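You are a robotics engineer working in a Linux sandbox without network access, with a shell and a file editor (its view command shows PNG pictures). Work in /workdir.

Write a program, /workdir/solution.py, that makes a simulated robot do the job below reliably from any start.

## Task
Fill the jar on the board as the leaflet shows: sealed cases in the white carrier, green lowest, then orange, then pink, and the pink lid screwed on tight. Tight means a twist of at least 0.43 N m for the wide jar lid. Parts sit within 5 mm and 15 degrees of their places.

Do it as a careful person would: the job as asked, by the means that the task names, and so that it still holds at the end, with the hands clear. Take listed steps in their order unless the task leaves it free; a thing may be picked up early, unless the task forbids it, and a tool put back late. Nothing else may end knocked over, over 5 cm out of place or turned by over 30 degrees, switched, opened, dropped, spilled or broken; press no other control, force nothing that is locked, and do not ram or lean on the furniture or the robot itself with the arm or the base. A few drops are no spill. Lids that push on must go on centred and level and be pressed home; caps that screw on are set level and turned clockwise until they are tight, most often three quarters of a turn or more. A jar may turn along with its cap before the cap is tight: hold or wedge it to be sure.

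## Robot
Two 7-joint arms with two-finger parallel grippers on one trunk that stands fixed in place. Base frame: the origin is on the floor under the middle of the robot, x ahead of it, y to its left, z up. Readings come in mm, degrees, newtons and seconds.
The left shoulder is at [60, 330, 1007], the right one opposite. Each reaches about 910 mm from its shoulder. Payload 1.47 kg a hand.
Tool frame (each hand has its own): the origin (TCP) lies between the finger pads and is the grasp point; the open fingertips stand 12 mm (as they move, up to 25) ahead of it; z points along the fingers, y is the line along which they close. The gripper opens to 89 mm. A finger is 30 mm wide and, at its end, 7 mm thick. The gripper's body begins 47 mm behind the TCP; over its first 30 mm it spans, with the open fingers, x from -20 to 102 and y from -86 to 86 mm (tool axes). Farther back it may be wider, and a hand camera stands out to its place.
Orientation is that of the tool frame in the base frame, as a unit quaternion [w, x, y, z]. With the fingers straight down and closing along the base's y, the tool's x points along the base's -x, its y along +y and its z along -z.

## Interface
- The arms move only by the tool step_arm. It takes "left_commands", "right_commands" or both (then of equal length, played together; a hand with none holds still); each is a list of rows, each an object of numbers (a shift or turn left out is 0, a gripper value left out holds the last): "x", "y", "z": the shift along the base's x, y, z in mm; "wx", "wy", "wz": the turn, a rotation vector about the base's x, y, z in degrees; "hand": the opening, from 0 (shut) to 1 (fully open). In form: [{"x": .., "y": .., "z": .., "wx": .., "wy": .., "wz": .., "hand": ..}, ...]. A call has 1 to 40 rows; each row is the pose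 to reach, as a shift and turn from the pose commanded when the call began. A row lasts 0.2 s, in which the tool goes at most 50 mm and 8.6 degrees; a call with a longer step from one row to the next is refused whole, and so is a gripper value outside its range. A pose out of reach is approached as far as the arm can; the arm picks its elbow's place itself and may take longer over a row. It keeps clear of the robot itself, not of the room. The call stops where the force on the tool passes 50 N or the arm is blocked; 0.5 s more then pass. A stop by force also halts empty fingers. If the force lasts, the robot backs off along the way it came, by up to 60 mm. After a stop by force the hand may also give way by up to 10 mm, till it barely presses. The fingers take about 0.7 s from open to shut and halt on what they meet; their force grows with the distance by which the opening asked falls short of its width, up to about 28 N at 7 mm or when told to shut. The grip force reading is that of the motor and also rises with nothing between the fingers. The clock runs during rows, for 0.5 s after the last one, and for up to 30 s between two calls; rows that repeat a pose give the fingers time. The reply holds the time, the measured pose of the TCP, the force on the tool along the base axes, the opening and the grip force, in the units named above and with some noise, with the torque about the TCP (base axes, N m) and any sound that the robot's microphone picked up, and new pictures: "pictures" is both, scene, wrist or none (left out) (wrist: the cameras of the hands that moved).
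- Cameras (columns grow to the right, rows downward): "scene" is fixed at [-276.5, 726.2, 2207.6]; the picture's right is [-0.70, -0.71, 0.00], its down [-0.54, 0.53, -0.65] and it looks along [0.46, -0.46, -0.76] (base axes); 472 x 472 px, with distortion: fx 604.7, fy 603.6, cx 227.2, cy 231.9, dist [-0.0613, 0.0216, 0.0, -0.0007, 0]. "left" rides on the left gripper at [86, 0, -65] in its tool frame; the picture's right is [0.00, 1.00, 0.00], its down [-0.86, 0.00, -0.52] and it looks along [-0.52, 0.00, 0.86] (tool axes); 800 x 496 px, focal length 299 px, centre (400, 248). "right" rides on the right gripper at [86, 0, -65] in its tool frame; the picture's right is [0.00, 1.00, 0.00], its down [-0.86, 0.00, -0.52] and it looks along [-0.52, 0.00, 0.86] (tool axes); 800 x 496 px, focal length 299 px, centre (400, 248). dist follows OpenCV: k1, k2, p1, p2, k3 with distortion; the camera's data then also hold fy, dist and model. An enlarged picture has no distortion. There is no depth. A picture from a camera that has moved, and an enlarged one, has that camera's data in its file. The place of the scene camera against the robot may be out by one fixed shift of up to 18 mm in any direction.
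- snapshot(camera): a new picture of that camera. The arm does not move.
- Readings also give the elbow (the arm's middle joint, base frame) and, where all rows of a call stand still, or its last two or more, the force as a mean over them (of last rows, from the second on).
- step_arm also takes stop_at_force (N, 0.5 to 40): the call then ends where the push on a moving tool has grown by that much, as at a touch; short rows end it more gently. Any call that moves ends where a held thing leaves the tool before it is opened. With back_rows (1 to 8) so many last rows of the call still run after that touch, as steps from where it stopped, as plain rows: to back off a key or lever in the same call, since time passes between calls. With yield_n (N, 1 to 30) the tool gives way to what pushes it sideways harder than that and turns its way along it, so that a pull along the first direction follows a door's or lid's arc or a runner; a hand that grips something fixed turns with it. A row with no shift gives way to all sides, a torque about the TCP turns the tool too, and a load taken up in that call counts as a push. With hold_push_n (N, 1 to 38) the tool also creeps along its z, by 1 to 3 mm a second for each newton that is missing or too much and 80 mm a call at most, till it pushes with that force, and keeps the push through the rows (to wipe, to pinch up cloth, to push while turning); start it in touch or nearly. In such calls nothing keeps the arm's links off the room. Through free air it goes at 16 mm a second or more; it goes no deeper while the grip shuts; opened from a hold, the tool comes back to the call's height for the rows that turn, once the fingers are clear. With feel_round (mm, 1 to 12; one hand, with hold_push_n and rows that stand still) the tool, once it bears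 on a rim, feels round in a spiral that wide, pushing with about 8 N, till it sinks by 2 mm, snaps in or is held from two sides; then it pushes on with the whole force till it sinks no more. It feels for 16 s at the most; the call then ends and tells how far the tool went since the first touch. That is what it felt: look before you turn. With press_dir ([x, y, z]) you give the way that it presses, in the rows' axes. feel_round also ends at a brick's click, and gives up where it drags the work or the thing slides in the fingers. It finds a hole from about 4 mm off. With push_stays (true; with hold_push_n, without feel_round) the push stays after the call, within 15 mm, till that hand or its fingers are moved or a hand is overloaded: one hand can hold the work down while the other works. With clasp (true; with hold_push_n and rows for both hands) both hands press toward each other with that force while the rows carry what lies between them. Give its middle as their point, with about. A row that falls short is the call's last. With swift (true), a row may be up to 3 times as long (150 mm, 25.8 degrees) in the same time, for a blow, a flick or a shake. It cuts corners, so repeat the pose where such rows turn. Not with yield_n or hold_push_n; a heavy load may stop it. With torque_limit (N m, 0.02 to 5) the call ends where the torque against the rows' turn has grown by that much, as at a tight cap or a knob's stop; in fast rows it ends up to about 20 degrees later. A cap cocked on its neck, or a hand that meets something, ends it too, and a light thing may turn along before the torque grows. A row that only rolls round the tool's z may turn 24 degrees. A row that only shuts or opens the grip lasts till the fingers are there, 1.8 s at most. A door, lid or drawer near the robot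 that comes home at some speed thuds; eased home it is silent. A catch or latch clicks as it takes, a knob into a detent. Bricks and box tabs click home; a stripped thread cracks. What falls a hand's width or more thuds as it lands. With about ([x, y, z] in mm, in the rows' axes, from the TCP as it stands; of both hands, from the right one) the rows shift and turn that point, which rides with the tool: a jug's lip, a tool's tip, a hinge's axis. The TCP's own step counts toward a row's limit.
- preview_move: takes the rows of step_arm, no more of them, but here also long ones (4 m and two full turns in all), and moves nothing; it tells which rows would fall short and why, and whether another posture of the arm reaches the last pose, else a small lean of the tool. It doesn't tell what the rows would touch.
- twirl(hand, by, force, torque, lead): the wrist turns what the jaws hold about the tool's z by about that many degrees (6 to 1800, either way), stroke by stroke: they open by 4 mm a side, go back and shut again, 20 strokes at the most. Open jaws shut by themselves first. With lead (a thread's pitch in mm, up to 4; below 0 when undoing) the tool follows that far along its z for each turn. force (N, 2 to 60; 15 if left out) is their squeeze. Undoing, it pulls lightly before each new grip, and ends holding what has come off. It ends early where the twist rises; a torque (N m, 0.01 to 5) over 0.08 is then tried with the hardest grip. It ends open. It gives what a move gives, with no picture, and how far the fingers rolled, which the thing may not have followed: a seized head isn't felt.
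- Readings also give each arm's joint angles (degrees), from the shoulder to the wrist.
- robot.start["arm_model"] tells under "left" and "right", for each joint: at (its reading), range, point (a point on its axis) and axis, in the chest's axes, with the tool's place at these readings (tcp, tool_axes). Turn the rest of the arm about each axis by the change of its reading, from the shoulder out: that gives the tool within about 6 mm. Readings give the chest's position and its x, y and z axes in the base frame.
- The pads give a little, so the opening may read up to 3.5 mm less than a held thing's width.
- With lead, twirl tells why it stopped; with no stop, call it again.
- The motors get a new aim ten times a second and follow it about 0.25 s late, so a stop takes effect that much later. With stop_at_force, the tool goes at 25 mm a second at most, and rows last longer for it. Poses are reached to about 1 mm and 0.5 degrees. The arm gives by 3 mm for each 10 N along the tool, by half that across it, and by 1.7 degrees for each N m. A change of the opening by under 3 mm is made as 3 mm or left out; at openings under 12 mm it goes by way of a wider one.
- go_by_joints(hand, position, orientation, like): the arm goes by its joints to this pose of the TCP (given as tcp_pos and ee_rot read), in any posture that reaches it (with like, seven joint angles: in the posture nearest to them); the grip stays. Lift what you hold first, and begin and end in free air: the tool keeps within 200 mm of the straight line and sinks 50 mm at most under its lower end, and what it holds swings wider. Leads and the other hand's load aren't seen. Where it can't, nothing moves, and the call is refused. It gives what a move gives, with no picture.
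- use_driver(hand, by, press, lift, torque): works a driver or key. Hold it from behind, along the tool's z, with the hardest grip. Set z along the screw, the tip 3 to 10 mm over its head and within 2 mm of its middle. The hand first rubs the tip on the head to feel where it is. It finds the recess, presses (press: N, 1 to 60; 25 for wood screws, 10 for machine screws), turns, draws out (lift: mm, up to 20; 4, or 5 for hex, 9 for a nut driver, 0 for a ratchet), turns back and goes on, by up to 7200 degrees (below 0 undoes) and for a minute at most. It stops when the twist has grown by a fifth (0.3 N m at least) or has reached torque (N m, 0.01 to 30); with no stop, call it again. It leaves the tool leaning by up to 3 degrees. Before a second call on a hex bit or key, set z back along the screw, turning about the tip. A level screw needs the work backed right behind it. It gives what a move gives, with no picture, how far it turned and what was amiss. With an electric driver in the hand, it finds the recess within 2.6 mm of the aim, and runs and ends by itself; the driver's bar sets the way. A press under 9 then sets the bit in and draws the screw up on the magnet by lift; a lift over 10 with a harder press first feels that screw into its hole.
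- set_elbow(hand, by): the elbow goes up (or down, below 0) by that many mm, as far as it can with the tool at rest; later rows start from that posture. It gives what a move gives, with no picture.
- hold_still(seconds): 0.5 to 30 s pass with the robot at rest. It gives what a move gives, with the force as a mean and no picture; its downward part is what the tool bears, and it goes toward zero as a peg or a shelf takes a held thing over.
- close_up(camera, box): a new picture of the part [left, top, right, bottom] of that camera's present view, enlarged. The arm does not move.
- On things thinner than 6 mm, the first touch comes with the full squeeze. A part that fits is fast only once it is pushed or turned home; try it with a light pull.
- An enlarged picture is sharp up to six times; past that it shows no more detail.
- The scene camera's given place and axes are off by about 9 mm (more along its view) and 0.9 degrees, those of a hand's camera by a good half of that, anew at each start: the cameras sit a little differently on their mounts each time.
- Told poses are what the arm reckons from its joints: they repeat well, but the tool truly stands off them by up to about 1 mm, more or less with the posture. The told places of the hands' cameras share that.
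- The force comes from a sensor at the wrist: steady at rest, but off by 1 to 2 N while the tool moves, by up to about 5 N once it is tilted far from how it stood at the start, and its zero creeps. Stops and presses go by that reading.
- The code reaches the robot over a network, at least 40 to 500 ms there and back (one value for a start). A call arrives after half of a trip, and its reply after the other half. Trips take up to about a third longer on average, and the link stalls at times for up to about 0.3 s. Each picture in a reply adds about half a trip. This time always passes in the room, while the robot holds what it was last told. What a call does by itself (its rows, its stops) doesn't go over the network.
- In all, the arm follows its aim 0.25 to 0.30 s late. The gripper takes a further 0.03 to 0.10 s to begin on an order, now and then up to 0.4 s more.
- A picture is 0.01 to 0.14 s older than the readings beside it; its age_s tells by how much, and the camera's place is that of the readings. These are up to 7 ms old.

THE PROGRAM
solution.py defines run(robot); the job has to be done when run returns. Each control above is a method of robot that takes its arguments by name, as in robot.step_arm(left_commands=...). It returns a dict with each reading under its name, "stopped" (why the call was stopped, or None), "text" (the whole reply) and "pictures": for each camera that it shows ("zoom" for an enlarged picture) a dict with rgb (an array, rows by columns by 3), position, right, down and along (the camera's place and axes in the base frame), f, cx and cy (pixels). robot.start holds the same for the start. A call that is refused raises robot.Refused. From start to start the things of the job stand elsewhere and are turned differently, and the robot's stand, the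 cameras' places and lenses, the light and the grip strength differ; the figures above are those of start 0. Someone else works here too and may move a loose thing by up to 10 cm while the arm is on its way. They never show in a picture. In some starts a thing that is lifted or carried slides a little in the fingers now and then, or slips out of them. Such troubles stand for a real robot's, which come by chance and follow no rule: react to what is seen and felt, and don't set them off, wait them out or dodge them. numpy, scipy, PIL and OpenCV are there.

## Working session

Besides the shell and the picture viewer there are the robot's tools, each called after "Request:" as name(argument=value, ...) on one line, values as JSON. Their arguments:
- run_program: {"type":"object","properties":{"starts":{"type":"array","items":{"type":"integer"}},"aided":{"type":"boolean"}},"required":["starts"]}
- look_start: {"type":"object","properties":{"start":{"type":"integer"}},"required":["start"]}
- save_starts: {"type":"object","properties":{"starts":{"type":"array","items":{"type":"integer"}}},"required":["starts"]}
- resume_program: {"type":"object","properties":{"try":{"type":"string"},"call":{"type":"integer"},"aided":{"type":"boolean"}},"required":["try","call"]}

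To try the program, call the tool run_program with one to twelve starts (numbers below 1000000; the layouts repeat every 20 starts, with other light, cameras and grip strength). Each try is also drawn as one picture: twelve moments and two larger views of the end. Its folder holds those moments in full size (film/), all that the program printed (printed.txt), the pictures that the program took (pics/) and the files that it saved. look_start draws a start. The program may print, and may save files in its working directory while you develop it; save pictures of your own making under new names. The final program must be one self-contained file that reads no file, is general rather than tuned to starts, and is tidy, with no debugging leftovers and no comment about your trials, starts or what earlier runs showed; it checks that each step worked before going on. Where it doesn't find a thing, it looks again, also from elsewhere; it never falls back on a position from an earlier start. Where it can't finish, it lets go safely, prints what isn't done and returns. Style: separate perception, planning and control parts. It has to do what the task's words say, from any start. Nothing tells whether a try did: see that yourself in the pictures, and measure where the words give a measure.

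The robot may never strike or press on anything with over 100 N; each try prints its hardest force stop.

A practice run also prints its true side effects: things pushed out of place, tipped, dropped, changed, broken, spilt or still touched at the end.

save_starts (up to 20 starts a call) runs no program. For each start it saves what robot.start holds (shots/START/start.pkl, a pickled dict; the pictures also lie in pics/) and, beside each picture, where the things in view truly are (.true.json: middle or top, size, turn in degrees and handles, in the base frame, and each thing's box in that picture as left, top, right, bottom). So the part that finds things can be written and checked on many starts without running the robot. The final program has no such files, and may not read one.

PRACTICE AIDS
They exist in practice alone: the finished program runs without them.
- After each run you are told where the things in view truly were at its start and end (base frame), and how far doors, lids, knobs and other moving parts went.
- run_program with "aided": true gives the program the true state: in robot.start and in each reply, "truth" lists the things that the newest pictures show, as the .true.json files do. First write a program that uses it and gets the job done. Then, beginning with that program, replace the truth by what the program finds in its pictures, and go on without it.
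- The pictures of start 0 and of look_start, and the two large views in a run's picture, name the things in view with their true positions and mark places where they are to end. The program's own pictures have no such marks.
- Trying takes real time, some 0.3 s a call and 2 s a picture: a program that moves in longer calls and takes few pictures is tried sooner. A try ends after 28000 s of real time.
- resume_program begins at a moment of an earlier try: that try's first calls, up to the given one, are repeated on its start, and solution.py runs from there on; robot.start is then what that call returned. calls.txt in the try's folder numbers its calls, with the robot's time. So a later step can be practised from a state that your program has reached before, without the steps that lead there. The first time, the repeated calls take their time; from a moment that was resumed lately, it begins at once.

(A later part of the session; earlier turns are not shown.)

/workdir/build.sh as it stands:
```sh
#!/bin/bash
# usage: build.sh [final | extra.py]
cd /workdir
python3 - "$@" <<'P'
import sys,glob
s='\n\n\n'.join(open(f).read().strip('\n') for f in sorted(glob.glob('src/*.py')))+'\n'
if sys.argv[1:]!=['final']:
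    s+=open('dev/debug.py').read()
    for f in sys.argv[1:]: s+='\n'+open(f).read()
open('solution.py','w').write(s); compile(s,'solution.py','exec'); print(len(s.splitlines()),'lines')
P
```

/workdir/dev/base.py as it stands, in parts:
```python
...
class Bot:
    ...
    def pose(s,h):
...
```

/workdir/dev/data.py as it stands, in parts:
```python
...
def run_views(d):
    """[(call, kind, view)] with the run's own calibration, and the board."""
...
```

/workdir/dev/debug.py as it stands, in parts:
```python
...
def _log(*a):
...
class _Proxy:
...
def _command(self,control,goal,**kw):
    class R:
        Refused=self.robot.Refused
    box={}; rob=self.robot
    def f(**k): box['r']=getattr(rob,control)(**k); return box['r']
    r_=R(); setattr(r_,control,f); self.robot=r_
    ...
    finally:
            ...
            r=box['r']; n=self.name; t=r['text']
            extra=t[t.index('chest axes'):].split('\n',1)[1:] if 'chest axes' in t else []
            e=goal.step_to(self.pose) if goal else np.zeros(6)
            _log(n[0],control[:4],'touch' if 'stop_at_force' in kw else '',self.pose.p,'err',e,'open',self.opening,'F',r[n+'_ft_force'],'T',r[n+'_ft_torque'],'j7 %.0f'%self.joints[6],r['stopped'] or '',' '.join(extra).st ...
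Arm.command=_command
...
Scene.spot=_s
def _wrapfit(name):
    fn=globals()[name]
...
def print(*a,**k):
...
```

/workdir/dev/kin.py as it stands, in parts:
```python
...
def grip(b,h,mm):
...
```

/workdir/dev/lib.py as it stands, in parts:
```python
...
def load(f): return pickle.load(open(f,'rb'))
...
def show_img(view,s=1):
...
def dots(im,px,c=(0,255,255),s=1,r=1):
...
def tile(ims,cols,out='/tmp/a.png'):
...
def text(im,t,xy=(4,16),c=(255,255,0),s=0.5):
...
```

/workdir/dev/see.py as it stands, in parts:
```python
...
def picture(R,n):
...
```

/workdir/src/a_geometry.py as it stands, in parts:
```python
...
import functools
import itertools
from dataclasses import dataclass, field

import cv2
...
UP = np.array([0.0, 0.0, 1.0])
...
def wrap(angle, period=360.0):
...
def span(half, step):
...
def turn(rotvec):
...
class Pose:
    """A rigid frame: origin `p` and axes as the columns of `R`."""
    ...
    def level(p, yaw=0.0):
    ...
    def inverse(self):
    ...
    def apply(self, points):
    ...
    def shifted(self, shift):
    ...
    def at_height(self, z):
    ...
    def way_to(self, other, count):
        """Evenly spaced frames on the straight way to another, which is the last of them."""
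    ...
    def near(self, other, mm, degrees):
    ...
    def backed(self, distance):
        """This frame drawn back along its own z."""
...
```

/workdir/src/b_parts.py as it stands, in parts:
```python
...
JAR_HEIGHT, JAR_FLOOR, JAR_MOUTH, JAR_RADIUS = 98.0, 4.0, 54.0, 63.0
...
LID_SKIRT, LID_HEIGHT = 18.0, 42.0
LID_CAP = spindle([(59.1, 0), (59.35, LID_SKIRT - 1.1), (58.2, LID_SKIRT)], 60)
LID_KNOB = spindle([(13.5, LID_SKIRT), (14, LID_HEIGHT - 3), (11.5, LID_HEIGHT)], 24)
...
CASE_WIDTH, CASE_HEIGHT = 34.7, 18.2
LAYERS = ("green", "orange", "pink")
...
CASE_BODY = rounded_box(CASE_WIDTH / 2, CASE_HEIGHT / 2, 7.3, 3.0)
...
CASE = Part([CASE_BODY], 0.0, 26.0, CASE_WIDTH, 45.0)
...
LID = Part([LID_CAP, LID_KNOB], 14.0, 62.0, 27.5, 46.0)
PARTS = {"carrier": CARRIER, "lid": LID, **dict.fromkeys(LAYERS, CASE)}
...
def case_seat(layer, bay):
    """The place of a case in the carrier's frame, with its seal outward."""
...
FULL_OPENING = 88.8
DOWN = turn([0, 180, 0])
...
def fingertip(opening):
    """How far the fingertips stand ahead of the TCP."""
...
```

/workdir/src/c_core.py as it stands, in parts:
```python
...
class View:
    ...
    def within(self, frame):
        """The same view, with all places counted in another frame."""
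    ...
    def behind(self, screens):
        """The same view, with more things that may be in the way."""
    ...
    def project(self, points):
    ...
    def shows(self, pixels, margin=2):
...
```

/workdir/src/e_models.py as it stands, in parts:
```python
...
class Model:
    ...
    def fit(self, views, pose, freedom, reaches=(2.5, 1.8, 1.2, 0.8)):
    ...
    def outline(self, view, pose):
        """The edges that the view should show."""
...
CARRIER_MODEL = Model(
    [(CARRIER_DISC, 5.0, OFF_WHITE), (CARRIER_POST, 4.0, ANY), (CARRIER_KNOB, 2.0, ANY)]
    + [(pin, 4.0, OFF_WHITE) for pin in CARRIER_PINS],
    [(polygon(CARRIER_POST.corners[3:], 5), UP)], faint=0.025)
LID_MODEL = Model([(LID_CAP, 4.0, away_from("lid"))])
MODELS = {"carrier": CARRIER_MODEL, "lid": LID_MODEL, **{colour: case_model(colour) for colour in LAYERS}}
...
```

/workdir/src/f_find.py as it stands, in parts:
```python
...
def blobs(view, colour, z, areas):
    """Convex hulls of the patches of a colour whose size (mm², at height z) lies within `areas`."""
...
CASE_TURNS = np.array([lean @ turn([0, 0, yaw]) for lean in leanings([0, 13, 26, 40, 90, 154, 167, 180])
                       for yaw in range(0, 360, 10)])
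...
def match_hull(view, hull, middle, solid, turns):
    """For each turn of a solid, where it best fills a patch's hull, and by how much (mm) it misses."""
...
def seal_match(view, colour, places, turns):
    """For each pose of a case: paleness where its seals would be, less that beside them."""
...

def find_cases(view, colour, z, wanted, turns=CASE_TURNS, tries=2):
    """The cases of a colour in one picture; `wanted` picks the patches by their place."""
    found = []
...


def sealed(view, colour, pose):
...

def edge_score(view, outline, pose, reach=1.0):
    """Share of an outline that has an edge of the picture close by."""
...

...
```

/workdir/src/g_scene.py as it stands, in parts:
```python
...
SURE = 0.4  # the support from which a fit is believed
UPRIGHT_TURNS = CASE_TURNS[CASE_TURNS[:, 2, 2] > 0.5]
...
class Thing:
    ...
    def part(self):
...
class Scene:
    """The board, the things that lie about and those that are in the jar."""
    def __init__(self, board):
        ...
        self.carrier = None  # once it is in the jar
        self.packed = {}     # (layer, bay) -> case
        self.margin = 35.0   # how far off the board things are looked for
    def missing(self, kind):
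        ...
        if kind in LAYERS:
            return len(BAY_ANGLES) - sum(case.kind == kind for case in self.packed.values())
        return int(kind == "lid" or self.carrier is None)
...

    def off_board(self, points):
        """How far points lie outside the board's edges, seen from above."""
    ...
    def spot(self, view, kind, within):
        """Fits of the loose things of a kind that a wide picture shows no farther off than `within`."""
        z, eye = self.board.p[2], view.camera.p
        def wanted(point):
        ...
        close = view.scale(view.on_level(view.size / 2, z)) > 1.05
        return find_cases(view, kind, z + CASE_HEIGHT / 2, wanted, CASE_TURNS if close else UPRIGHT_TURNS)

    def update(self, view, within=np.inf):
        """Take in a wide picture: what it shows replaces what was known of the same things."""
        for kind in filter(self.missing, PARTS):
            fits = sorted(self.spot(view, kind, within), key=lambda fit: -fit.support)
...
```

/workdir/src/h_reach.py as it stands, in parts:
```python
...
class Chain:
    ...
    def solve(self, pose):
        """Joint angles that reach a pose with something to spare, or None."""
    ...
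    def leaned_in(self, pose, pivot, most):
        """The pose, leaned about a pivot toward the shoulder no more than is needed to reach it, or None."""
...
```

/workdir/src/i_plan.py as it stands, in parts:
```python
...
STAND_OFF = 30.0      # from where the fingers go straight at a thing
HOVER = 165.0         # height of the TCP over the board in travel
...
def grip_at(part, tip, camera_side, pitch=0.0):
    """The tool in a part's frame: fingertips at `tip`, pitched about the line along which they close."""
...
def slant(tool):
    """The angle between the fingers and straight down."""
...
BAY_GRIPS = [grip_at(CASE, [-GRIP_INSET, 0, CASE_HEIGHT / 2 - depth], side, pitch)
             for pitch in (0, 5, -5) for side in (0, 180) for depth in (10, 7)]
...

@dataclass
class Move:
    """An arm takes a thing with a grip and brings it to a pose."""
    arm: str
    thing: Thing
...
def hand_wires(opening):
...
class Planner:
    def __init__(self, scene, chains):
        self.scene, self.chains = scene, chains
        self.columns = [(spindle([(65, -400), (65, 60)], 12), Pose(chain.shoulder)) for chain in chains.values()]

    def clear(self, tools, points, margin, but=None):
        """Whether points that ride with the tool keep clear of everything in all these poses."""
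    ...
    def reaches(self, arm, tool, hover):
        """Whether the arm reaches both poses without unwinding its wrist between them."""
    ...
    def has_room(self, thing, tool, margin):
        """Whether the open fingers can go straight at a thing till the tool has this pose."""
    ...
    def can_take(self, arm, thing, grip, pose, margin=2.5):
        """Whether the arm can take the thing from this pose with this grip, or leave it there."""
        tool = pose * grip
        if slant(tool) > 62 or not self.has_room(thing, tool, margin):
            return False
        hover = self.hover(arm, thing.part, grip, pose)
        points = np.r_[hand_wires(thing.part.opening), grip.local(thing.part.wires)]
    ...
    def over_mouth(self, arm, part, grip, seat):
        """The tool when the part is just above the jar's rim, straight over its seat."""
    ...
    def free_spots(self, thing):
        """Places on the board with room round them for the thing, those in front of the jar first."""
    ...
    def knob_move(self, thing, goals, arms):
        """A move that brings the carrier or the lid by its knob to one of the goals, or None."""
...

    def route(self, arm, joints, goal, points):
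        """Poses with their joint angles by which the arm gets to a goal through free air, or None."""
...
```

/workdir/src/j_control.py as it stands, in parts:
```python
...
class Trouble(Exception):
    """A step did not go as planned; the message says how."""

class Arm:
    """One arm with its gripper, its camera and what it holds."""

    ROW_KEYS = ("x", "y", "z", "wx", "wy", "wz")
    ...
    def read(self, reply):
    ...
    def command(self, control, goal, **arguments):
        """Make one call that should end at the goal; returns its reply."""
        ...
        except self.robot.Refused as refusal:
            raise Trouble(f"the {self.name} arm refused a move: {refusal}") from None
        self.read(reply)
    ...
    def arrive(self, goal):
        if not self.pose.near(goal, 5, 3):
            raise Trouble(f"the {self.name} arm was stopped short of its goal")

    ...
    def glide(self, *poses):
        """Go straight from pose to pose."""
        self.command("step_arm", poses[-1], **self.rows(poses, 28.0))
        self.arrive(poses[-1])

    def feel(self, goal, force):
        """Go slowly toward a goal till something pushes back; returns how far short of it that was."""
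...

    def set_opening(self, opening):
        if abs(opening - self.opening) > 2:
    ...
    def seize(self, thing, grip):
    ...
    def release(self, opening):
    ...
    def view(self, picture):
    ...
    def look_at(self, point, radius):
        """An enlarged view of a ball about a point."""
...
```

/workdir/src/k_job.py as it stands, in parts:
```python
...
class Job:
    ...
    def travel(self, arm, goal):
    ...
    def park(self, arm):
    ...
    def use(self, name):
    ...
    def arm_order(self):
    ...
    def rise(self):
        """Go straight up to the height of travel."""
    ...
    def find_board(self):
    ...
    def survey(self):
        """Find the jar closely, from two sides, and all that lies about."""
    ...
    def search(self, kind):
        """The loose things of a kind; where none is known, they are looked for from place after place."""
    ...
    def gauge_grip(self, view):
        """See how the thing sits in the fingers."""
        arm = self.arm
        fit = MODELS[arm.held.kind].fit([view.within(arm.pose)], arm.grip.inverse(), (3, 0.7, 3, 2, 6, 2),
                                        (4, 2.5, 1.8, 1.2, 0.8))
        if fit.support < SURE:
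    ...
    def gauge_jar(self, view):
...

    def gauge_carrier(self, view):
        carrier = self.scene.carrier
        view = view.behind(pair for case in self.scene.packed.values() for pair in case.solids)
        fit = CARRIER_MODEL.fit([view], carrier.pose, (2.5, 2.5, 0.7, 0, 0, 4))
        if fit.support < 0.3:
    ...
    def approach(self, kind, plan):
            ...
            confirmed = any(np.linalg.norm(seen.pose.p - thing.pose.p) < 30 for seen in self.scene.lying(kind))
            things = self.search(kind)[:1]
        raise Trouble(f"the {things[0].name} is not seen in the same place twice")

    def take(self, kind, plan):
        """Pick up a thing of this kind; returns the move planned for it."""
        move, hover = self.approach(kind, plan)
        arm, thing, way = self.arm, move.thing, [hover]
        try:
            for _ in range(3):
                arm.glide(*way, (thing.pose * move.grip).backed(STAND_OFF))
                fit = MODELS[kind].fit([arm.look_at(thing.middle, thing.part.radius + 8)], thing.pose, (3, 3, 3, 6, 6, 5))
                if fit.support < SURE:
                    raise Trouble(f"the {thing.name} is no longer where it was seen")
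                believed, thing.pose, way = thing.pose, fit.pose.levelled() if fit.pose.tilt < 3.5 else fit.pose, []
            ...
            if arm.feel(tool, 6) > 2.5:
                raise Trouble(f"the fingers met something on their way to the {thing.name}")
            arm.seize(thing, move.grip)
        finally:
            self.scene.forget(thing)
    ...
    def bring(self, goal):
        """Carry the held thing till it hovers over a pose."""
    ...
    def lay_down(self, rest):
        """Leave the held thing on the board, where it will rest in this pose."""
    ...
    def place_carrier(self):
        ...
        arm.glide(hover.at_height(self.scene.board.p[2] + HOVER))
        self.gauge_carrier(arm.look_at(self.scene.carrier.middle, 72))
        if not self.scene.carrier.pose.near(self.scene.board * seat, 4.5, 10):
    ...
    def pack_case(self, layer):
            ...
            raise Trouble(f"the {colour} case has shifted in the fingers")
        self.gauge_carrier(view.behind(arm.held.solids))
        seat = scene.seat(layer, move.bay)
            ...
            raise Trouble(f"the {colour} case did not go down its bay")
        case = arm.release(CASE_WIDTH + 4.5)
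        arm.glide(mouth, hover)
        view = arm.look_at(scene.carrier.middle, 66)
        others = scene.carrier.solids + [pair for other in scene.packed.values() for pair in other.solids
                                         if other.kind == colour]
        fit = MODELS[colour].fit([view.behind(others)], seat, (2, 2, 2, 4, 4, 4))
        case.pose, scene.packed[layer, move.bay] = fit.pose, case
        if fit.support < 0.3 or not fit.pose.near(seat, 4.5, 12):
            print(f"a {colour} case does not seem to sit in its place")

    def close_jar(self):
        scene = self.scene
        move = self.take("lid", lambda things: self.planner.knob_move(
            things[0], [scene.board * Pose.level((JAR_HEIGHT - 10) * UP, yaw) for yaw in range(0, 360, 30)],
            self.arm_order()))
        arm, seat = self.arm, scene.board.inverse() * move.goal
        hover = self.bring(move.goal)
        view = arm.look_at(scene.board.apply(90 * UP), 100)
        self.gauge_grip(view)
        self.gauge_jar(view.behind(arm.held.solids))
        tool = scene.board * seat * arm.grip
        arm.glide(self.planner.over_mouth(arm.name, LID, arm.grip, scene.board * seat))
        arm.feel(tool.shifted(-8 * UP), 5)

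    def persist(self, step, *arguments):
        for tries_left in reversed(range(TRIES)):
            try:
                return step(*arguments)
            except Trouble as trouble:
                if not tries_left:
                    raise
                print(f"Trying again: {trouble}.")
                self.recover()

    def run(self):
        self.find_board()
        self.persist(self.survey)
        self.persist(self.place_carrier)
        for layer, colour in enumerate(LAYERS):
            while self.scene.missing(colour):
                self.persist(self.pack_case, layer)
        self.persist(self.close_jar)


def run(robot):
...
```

```bash
cd /workdir; cat > /tmp/v.py <<'E'
exec(open('/workdir/dev/data.py').read())
ims=[]
for d,n0,col in (('runs/012_start43',32,'pink'),('runs/017_start109',29,'orange'),('runs/011_start48',63,'orange'),('runs/011_start51',84,'orange'),('runs/012_start44',32,'green'),('runs/012_start47',42,'pink'),('runs/012_start47',15,'orange'),('runs/011_start45',77,'orange')):
    V,board=run_views(d); v=[v for n,c,v in V if n==n0][0]; sc=Scene(board)
    for f in sc.spot(v,col,260):
        if f.pose.tilt<10 and n0!=15: continue
        c=v.project(f.pose.p).astype(int); s=4
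        im=show_img(v,s); dots(im,v.project(f.pose.apply(MODELS[col].outline(v,f.pose).points)),s=s)
        im=cv2.copyMakeBorder(im,160,160,160,160,0)[c[1]*s:c[1]*s+320,c[0]*s:c[0]*s+320].copy()
        ims.append(text(im,'%s %d %.2f %.2f t%.0f'%(d[-2:],n0,f.support,sealed(v,col,f.pose),f.pose.tilt)))
tile(ims,4)
E
python3 /tmp/v.py
```

```text
(no output)
```

View /tmp/a.png

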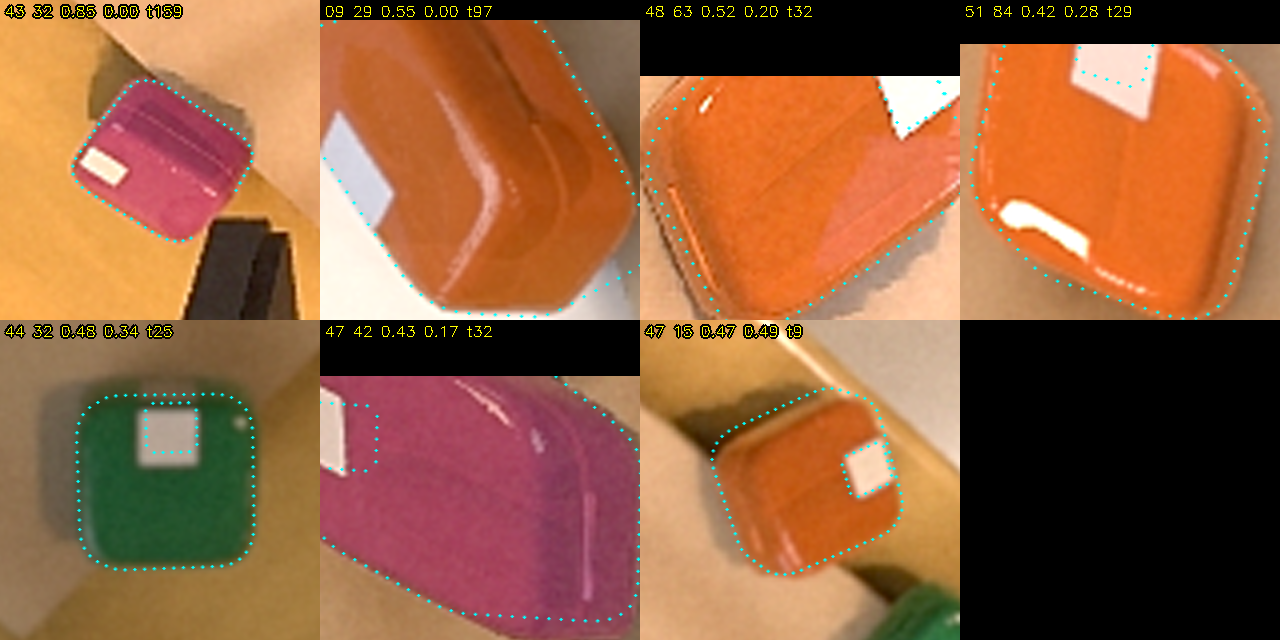

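```bash
cd /workdir; python3 - <<'E'
import re
s=open('src/f_find.py').read()
a=s.index('def find_cases('); b=s.index('def edge_score(')
new='''def find_cases(view, colour, z, wanted, ledge, turns=CASE_TURNS):
    """The cases of a colour in one picture.

    `wanted` picks the patches by their place, and `ledge` tells where a case has something to lean on.
    """
    tilts = np.degrees(np.arccos(np.clip(turns[:, 2, 2], -1, 1)))
    found = []
    for hull, middle in blobs(view, colour, z, (450, 2300)):
        if not wanted(middle) or not view.shows(hull).all():
            continue
        places, miss = match_hull(view, hull, middle, CASE_BODY, turns)
        cost = miss - 1.5 * seal_match(view, colour, places, turns)
        fits = []
        for low, high in ((-1, 1), (1, 45), (1, 45), (45, 135), (135, 181)):
            costs = np.where((tilts > low) & (tilts < high), cost, np.inf)
            best = np.argmin(costs)
            if np.isfinite(costs[best]):
                sway = 3 if high == 1 else 12
                fits.append(MODELS[colour].fit([view], Pose(places[best], turns[best]), (4, 4, 6, sway, sway, 10)))
                cost[(turns * turns[best]).sum((1, 2)) > 1 + 2 * np.cos(np.radians(12))] = np.inf

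        def merit(fit):
            askew = abs(wrap(fit.pose.tilt, 90)) > 8
            return (fit.support + 0.35 * sealed(view, colour, fit.pose) - 0.05 * (fit.pose.tilt > 45)
                    - askew * (0.02 if ledge(fit.pose.p) else 0.15))

        found.append(max(fits, key=merit))
    return found


def sealed(view, colour, pose):
    return seal_match(view, colour, pose.p[None], pose.R[None])[0]


'''
s=s[:a]+new+s[b:]
open('src/f_find.py','w').write(s)
s=open('src/g_scene.py').read()
s=s.replace('''        return find_cases(view, kind, z + CASE_HEIGHT / 2, wanted, CASE_TURNS if close else UPRIGHT_TURNS)''',
'''        return find_cases(view, kind, z + CASE_HEIGHT / 2, wanted, lambda point: -4 < self.off_board(point) < 25,
                          CASE_TURNS if close else UPRIGHT_TURNS)''')
open('src/g_scene.py','w').write(s)
E
time python3 /tmp/ev.py runs/011_* runs/012_* runs/015_*
```

```text
011_start43 11 pink far e 1.1 yaw 13 tilt 23 true 22 sup 0.64 off 14
011_start51 65 green near e 4.2 yaw -0 tilt 14 true 0 sup 0.65 off -8
012_start43 11 pink far e 0.6 yaw 16 tilt 23 true 22 sup 0.60 off 13
012_start44 44 green far e 4.9 yaw 0 tilt 13 true 0 sup 0.50 off -7
012_start47 15 orange near e 4.9 yaw -1 tilt 0 true 25 sup 0.47 off 10
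012_start47 22 green far e 4.0 yaw -7 tilt 13 true 22 sup 0.57 off 15
015_start100 7 pink far e 4.8 yaw -3 tilt 20 true 0 sup 0.49 off -17
015_start102 7 pink far e 2.2 yaw 11 tilt 25 true 27 sup 0.48 off 9
015_start102 7 pink far e 3.1 yaw 4 tilt 16 true 0 sup 0.54 off -1
015_start103 11 pink far e 2.0 yaw 14 tilt 21 true 22 sup 0.50 off 13
015_start106 7 pink far e 13.7 yaw 20 tilt 34 true 0 sup 0.50 off -22
015_start106 11 green far e 8.8 yaw 175 tilt 42 true 25 sup 0.57 off 4
0 283 [[1.8, 0.7, 0.0], [3.3, 3.2, 1.2], [5.1, 14.4, 16.1]]
1 130 [[1.8, 0.4, 0.0], [2.9, 1.9, 1.2], [4.1, 5.2, 11.5]]
real	2m35.866s
user	2m3.842s
sys	0m12.637s
```

```bash
cd /workdir; python3 - <<'E'
def sub(path,*pairs):
    s=open(path).read()
    for a,b in pairs:
        assert s.count(a)==1,(path,a,s.count(a))
        s=s.replace(a,b)
    open(path,'w').write(s)
open('dev/sub.py','w').write('''def sub(path,*pairs):
    s=open(path).read()
    for a,b in pairs:
        assert s.count(a)==1,(path,a,s.count(a))
        s=s.replace(a,b)
    open(path,'w').write(s)
def between(path,start,end,new):
    s=open(path).read(); a=s.index(start); b=s.index(end,a) if end else len(s)
    open(path,'w').write(s[:a]+new+s[b:])
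''')
exec(open('dev/sub.py').read())
sub('src/g_scene.py',
('''        self.packed = {}     # (layer, bay) -> case''','''        self.packed = {}     # (layer, bay) -> pose of the case in the carrier's frame'''),
('''sum(case.kind == kind for case in self.packed.values())''','''sum(LAYERS[layer] == kind for layer, _ in self.packed)'''),
('''    def off_board(self, points):''','''    def load(self, thing):
        """The solids of the cases that a thing carries."""
        return [(CASE_BODY, thing.pose * pose) for pose in self.packed.values() if thing.kind == "carrier"]

    def crooked(self, mm, degrees):
        """The places, as (layer, bay), whose cases are off their seats by more than this."""
        return [place for place, pose in self.packed.items() if not pose.near(case_seat(*place), mm, degrees)]

    def off_board(self, points):'''),
('''    def update(self, view, within=np.inf):
        """Take in a wide picture: what it shows replaces what was known of the same things."""
        for kind in filter(self.missing, PARTS):''','''    def update(self, view, within=np.inf, kinds=PARTS):
        """Take in a picture: what it shows replaces what was known of the same things."""
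        for kind in filter(self.missing, kinds):'''),
('''Fits of the loose things of a kind that a wide picture shows''','''Fits of the loose things of a kind that a picture shows'''),
)
open('src/g_scene.py','a').write('''
    def seated(self, view, carrier, layer, bay):
        """The fit, in the carrier's frame, of the case that a picture shows on or near a seat."""
        others = [(CASE_BODY, carrier.pose * pose) for place, pose in self.packed.items()
                  if place[0] == layer and place[1] != bay]
        view = view.behind(carrier.solids + others).within(carrier.pose)
        fits = [MODELS[LAYERS[layer]].fit([view], case_seat(layer, bay) * Pose.level([0, 0, 0], yaw),
                                          (3, 3, 1, 3, 3, 6), (4, 2.5, 1.8, 1.2, 0.8)) for yaw in span(30, 10)]
        return max(fits, key=lambda fit: fit.support)
''')
sub('src/i_plan.py',
('''

@dataclass
class Move:''','''# The tool with its nearly shut fingertips on the top of a case, to turn it where it can't be gripped.
PRESS_OPENING = 12.5
PRESSES = [Pose(CASE_HEIGHT / 2 * UP, turn([0, 0, side]) @ DOWN).backed(fingertip(PRESS_OPENING)) for side in (180, 0)]


@dataclass
class Move:'''),
('''        self.scene, self.chains = scene, chains
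''','''        self.scene, self.chains = scene, chains
        self.failed = []  # (arm, pose of the tool) that could not be reached in spite of the plan
'''),
('''        if slant(tool) > 62 or not self.has_room(thing, tool, margin):
            return False
''','''        if slant(tool) > 62 or any(name == arm and tool.near(other, 30, 20) for name, other in self.failed):
            return False
        if not self.has_room(thing, tool, margin):
            return False
'''),
('''    def route(self''','''    def pressing(self, carrier, pose, place, arms):
        """An arm, and the tool's poses over a crooked case, on it and when it has been set right; or None."""
        seat, lying = case_seat(*place), self.scene.packed[place]
        error = wrap(lying.yaw - seat.yaw)
        for arm, press in itertools.product(arms, PRESSES):
            start = pose * Pose.level(lying.at_height(seat.p[2]).p, seat.yaw + error / 2) * press
            end = pose * Pose.level(seat.p, seat.yaw - error / 2) * press
            hover = self.chains[arm].leaned_in(start.at_height(self.scene.board.p[2] + HOVER), start.p, 0)
            if (self.reaches(arm, start, hover) and self.reaches(arm, end, hover)
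                    and self.clear([start, end] + start.way_to(hover, 4), hand_wires(13), 3.0, but=carrier)):
                return arm, hover, start, end
        return None

    def route(self'''),
)
sub('src/j_control.py',
('''        self.command("step_arm", poses[-1], **self.rows(poses, 28.0))
        self.arrive(poses[-1])
''','''        goal = poses[-1]
        reply = self.command("step_arm", goal, **self.rows(poses, 28.0))
        if not reply["stopped"] and self.aim is not goal and self.pose.near(goal, 20, 8):
            self.command("step_arm", goal, **self.rows([goal], 28.0))
        self.arrive(goal)
'''),
('''    def set_opening(self, opening):''','''    def rub(self, goal, force):
        """Keep pressing along the fingers while going to a goal."""
        rows = self.rows([self.aim] * 5 + self.aim.way_to(goal, 8) + [goal], 5.0)
        self.command("step_arm", None, hold_push_n=force, **rows)

    def screw(self, angle, torque, lead):
        """Turn what is between the fingers clockwise; returns the twist at which it stopped, or zero."""
        reply = self.command("twirl", None, hand=self.name, by=angle, force=20, torque=torque, lead=lead)
        why = reply["stopped"] or ""
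        reached = re.search(r"([\\d.]+) N m", why)
        return torque if "torque asked" in why else float(reached[1]) if reached else 0.0

    def set_opening(self, opening):'''),
)
sub('src/a_geometry.py',('import itertools\n','import itertools\nimport re\n'))
sub('src/b_parts.py',('''LID_CAP =''','''LID_TIGHT, LID_PITCH = 0.43, 3.5  # N m, and mm a turn
LID_LOOSE, LID_HOME = 88.8, 85.2  # height of its rim over the board when set on the jar, and when tight
LID_CAP ='''))
sub('src/k_job.py',
('''        fit = MODELS[arm.held.kind].fit([view.within(arm.pose)], arm.grip.inverse(), (3, 0.7, 3, 2, 6, 2),
                                        (4, 2.5, 1.8, 1.2, 0.8))''','''        view = view.behind(self.scene.load(arm.held)).within(arm.pose)
        fit = MODELS[arm.held.kind].fit([view], arm.grip.inverse(), (3, 0.7, 3, 2, 6, 2), (4, 2.5, 1.8, 1.2, 0.8))'''),
('''    def gauge_carrier(self, view):
        carrier = self.scene.carrier
        view = view.behind(pair for case in self.scene.packed.values() for pair in case.solids)
        fit = CARRIER_MODEL.fit([view], carrier.pose, (2.5, 2.5, 0.7, 0, 0, 4))''','''    def gauge_carrier(self, view, carrier):
        fit = CARRIER_MODEL.fit([view.behind(self.scene.load(carrier))], carrier.pose, (2.5, 2.5, 0.7, 0, 0, 4))'''),
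('''            things = self.search(kind)[:1]
''','''            if confirmed and kind in LAYERS:
                self.scene.update(arm.look_at(self.search(kind)[0].middle, 42), kinds=[kind])
            things = self.search(kind)[:1]
'''),
('''        arm, thing, way = self.arm, move.thing, [hover]
        try:
            for _ in range(3):
                arm.glide(*way, (thing.pose * move.grip).backed(STAND_OFF))
                fit = MODELS[kind].fit([arm.look_at(thing.middle, thing.part.radius + 8)], thing.pose, (3, 3, 3, 6, 6, 5))
''','''        arm, thing, way = self.arm, move.thing, [hover]
        try:
            for _ in range(3):
                arm.glide(*way, (thing.pose * move.grip).backed(STAND_OFF))
                view = arm.look_at(thing.middle, thing.part.radius + 8).behind(self.scene.load(thing))
                fit = MODELS[kind].fit([view], thing.pose, (3, 3, 3, 6, 6, 5))
'''),
('''                raise Trouble(f"the fingers met something on their way to the {thing.name}")
            arm.seize(thing, move.grip)
        finally:''','''                raise Blocked(f"the fingers met something on their way to the {thing.name}")
            arm.seize(thing, move.grip)
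        except Blocked:
            self.planner.failed.append((arm.name, thing.pose * move.grip))
            raise
        finally:'''),
('''        self.gauge_carrier(arm.look_at(self.scene.carrier.middle, 72))''','''        self.gauge_carrier(arm.look_at(self.scene.carrier.middle, 72), self.scene.carrier)'''),
('''        self.gauge_carrier(view.behind(arm.held.solids))''','''        self.gauge_carrier(view.behind(arm.held.solids), scene.carrier)'''),
)
between('src/k_job.py','''        case = arm.release(CASE_WIDTH + 4.5)''','''    def persist(''','''        arm.release(CASE_WIDTH + 4.5)
        scene.packed[layer, move.bay] = case_seat(layer, move.bay)
        arm.glide(mouth, hover)
        view = arm.look_at(scene.carrier.middle, 66)
        self.gauge_carrier(view, scene.carrier)
        fit = scene.seated(view, scene.carrier, layer, move.bay)
        scene.packed[layer, move.bay] = fit.pose
        if fit.support < SURE or scene.crooked(4.5, 12):
            print(f"a {colour} case does not seem to sit in its place")

    def set_right(self, carrier, place):
        """Turn and slide a case onto its seat with the fingertips; the carrier stands on the board."""
        plan = self.planner.pressing(carrier, carrier.pose, place, self.arm_order())
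        if plan is None:
            raise Trouble("no way was found to set a crooked case right")
        name, hover, start, end = plan
        arm = self.use(name)
        if not arm.aim.near(hover, 30, 25):
            self.travel(arm, hover)
        arm.set_opening(PRESS_OPENING)
        arm.glide(hover, start.backed(8))
        if arm.feel(start.backed(-3), 3) > 6:
            raise Trouble("the fingers met something on their way to a crooked case")
        arm.rub(end.at_height(arm.aim.p[2]), 5)
        arm.glide(end.backed(STAND_OFF), hover)
        arm.set_opening(CASE.opening)
        view = arm.look_at(carrier.middle, 66)
        self.gauge_carrier(view, carrier)
        self.scene.packed[place] = self.scene.seated(view, carrier, *place).pose

    def gauge_lid(self):
        """The pose of the lid on the jar, in the board's frame."""
        board = self.scene.board
        fit = LID_MODEL.fit([self.arm.look_at(board.apply(JAR_HEIGHT * UP), 80).within(board)], Pose(LID_HOME * UP),
                            (3, 3, 5, 4, 4, 0), (5, 3, 2, 1.2, 0.8))
        if fit.support < 0.3:
            raise Trouble("the lid is not seen on the jar")
        return fit.pose

    def close_jar(self):
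        scene = self.scene
        move = self.take("lid", lambda things: self.planner.knob_move(
            things[0], [scene.board * Pose.level(LID_LOOSE * UP, yaw) for yaw in range(0, 360, 30)], self.arm_order()))
        arm, seat = self.arm, scene.board.inverse() * move.goal
        hover = self.bring(move.goal)
        view = arm.look_at(scene.board.apply(90 * UP), 100)
        self.gauge_grip(view)
        self.gauge_jar(view.behind(arm.held.solids))
        arm.glide(self.planner.over_mouth(arm.name, LID, arm.grip, scene.board * seat))
        if abs(arm.feel((scene.board * seat * arm.grip).shifted(-8 * UP), 5) - 8) > 4:
            raise Trouble("the lid did not go onto the jar's neck")
        loose = self.gauge_lid()
        arm.held = None
        for _ in range(3):
            twist = arm.screw(400, 1.3 * LID_TIGHT, LID_PITCH)
            if twist > 1.1 * LID_TIGHT:
                break
        arm.set_opening(LID.opening)
        tight = self.gauge_lid()
        self.rise()
        print(f"twist {twist}, sank {loose.p[2] - tight.p[2]:.1f}, tilt {tight.tilt:.1f}")

''')
sub('src/k_job.py',('''        self.persist(self.close_jar)
''','''        self.persist(self.close_jar)
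        self.park(self.arm)
'''))
sub('src/j_control.py',('''

class Arm:''','''

class Blocked(Trouble):
    """An arm did not get to where it was sent."""


class Arm:'''),('''raise Trouble(f"the {self.name} arm was stopped short''','''raise Blocked(f"the {self.name} arm was stopped short'''),
('''raise Trouble(f"the {self.name} arm refused''','''raise Blocked(f"the {self.name} arm refused'''))
sub('dev/debug.py',("if control!='twirl' else t","if control!='twirl' else t[t.index('fingers rolled'):].replace('\\n','; ')"),
("extra=t[t.index('chest axes'):].split('\\n',1)[1:] if 'chest axes' in t else []","extra=[l for l in t[t.index('chest axes'):].split('\\n')[1:] if not l.startswith(('head pan','stopped in'))] if 'chest axes' in t else []"),
("r['stopped'] or '',","(r['stopped'] or '')[:70],"),
("def _wrapfit(name):","""_seated=Scene.seated
def _se(self,view,carrier,layer,bay):
    _depth[0]+=1
    try: f=_seated(self,view,carrier,layer,bay)
    finally: _depth[0]-=1
    d=case_seat(layer,bay).inverse()*f.pose
    _log('   SEAT',layer,bay,'%.1f %.1f %.1f %.1f %.1f %.2f'%(d.yaw,*d.p,d.tilt,f.support)); return f
Scene.seated=_se
def _wrapfit(name):"""))
E
cat > exp/drop3.py <<'E'
def RESUME(robot):
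    job=Job(_Proxy(robot,robot.start)); job.find_board(); job.survey(); sc=job.scene; P=job.planner
    car=sc.lying('carrier')[0]; Z=sc.board.p[2]
    out=lambda side: grip_at(CASE,[-10,0,CASE_HEIGHT/2-9],side,-10 if side==0 else 10)
    choice={}
    def plan(cases):
        for a in job.arm_order():
          for c in cases:
            for g,side in ((BAY_GRIPS[0],0),(BAY_GRIPS[2],180)):
                if not P.can_take(a,c,g,c.pose): continue
                for b in range(3):
                    seat=car.pose*case_seat(0,b); j=job.chains[a].solve(seat*out(side)); j2=job.chains[a].solve((seat*g).shifted(90*UP))
                    if j is None or j2 is None or abs(j[6])>150: continue
                    saved=sc.loose; sc.loose=[t for t in saved if t is not c]
                    ok=P.clear([seat*out(side)],hand_wires(48),3,but=car); sc.loose=saved
                    if not ok: continue
                    for sp in sorted(itertools.islice(P.free_spots(c),200),key=lambda p:np.linalg.norm(p-seat.p))[:25]:
                        r=Pose(sp+9.1*UP,seat.R)
                        if P.can_take(a,c,g,r,5) and P.can_take(a,c,out(side),r,5) and P.clear((r*g).shifted(75*UP).way_to((seat*g).shifted(75*UP),6),hand_wires(40),5,but=car):
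                            choice.update(bay=b,side=side); return Move(a,c,g,r)
    m=job.persist(job.take,'green',plan); job.lay_down(m.goal); arm=job.arm; home=m.goal; side=choice['side']; bay=choice['bay']
    sc.loose=[t for t in sc.loose if t.kind!='carrier' and t is not m.thing]
    if side==180: PRESSES.reverse()
    seat=car.pose*case_seat(0,bay)
    up=lambda t,h=Z+125: t.at_height(h)
    arm.glide(up(home*m.grip,Z+150),up(seat*m.grip,Z+150)); job.gauge_carrier(arm.look_at(car.middle,70),car); car.pose=car.pose.at_height(Z)
    arm.glide(up(home*m.grip,Z+150))
    v=arm.look_at(home.p,42); home=MODELS['green'].fit([v],home,(3,3,0.3,0,0,5)).pose
    V=[(4,10,39.2,0,0),(4,6,38.2,-1.5,0),(4,16,38.2,-1.5,0),(4,10,38.2,-1.5,1)]
    th=Thing('green',home); t0=_time.time()
    for k in range(200):
        if _time.time()-t0>2400: break
        inset,depth,op,h,loosen=V[k%len(V)]
        seat=car.pose*case_seat(0,bay)
        g=grip_at(CASE,[-inset,0,CASE_HEIGHT/2-depth],side)
        arm.set_opening(45); arm.glide((home*g).backed(14),home*g); arm.seize(th,g)
        arm.glide(up(home*g),up(seat*g),(seat*g).at_height(Z+72+h+8),(seat*g).at_height(Z+72+h))
        if loosen: arm.command('step_arm',arm.aim,**{arm.name+'_commands':[{'hand':33.4/FULL_OPENING}]})
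        arm.release(op)
        arm.glide(up(seat*g,Z+150))
        v=arm.look_at(car.pose.apply(30*UP),62)
        sc.packed={(0,bay):case_seat(0,bay)}
        job.gauge_carrier(v,car); car.pose=car.pose.at_height(Z)
        f=sc.seated(v,car,0,bay); d=case_seat(0,bay).inverse()*f.pose; sc.packed[0,bay]=f.pose
        _log('DROP',k%len(V),'%.1f %.1f %.1f %.1f %.2f'%(d.yaw,d.p[0],d.p[1],d.tilt,f.support))
        if abs(d.yaw)>6:
            job.set_right(car,(0,bay)); car.pose=car.pose.at_height(Z); e=case_seat(0,bay).inverse()*sc.packed[0,bay]
            _log('NUDGE %.1f %.1f %.1f -> %.1f %.1f %.1f'%(d.yaw,*d.p[:2],e.yaw,*e.p[:2])); d=e
        seat=car.pose*case_seat(0,bay)
        o=out(side); o2=Pose(o.p-[d.p[0],0,0],o.R)
        arm.set_opening(48); arm.glide((seat*o).shifted(70*UP),(seat*o).shifted(12*UP),seat*o); arm.seize(th,o2)
        arm.glide(up(seat*o),up(home*o2),(home*o2).shifted(10*UP),(home*o2).shifted(0.5*UP)); arm.release(45)
E
./build.sh exp/drop3.py
```

```text
1838 lines
```

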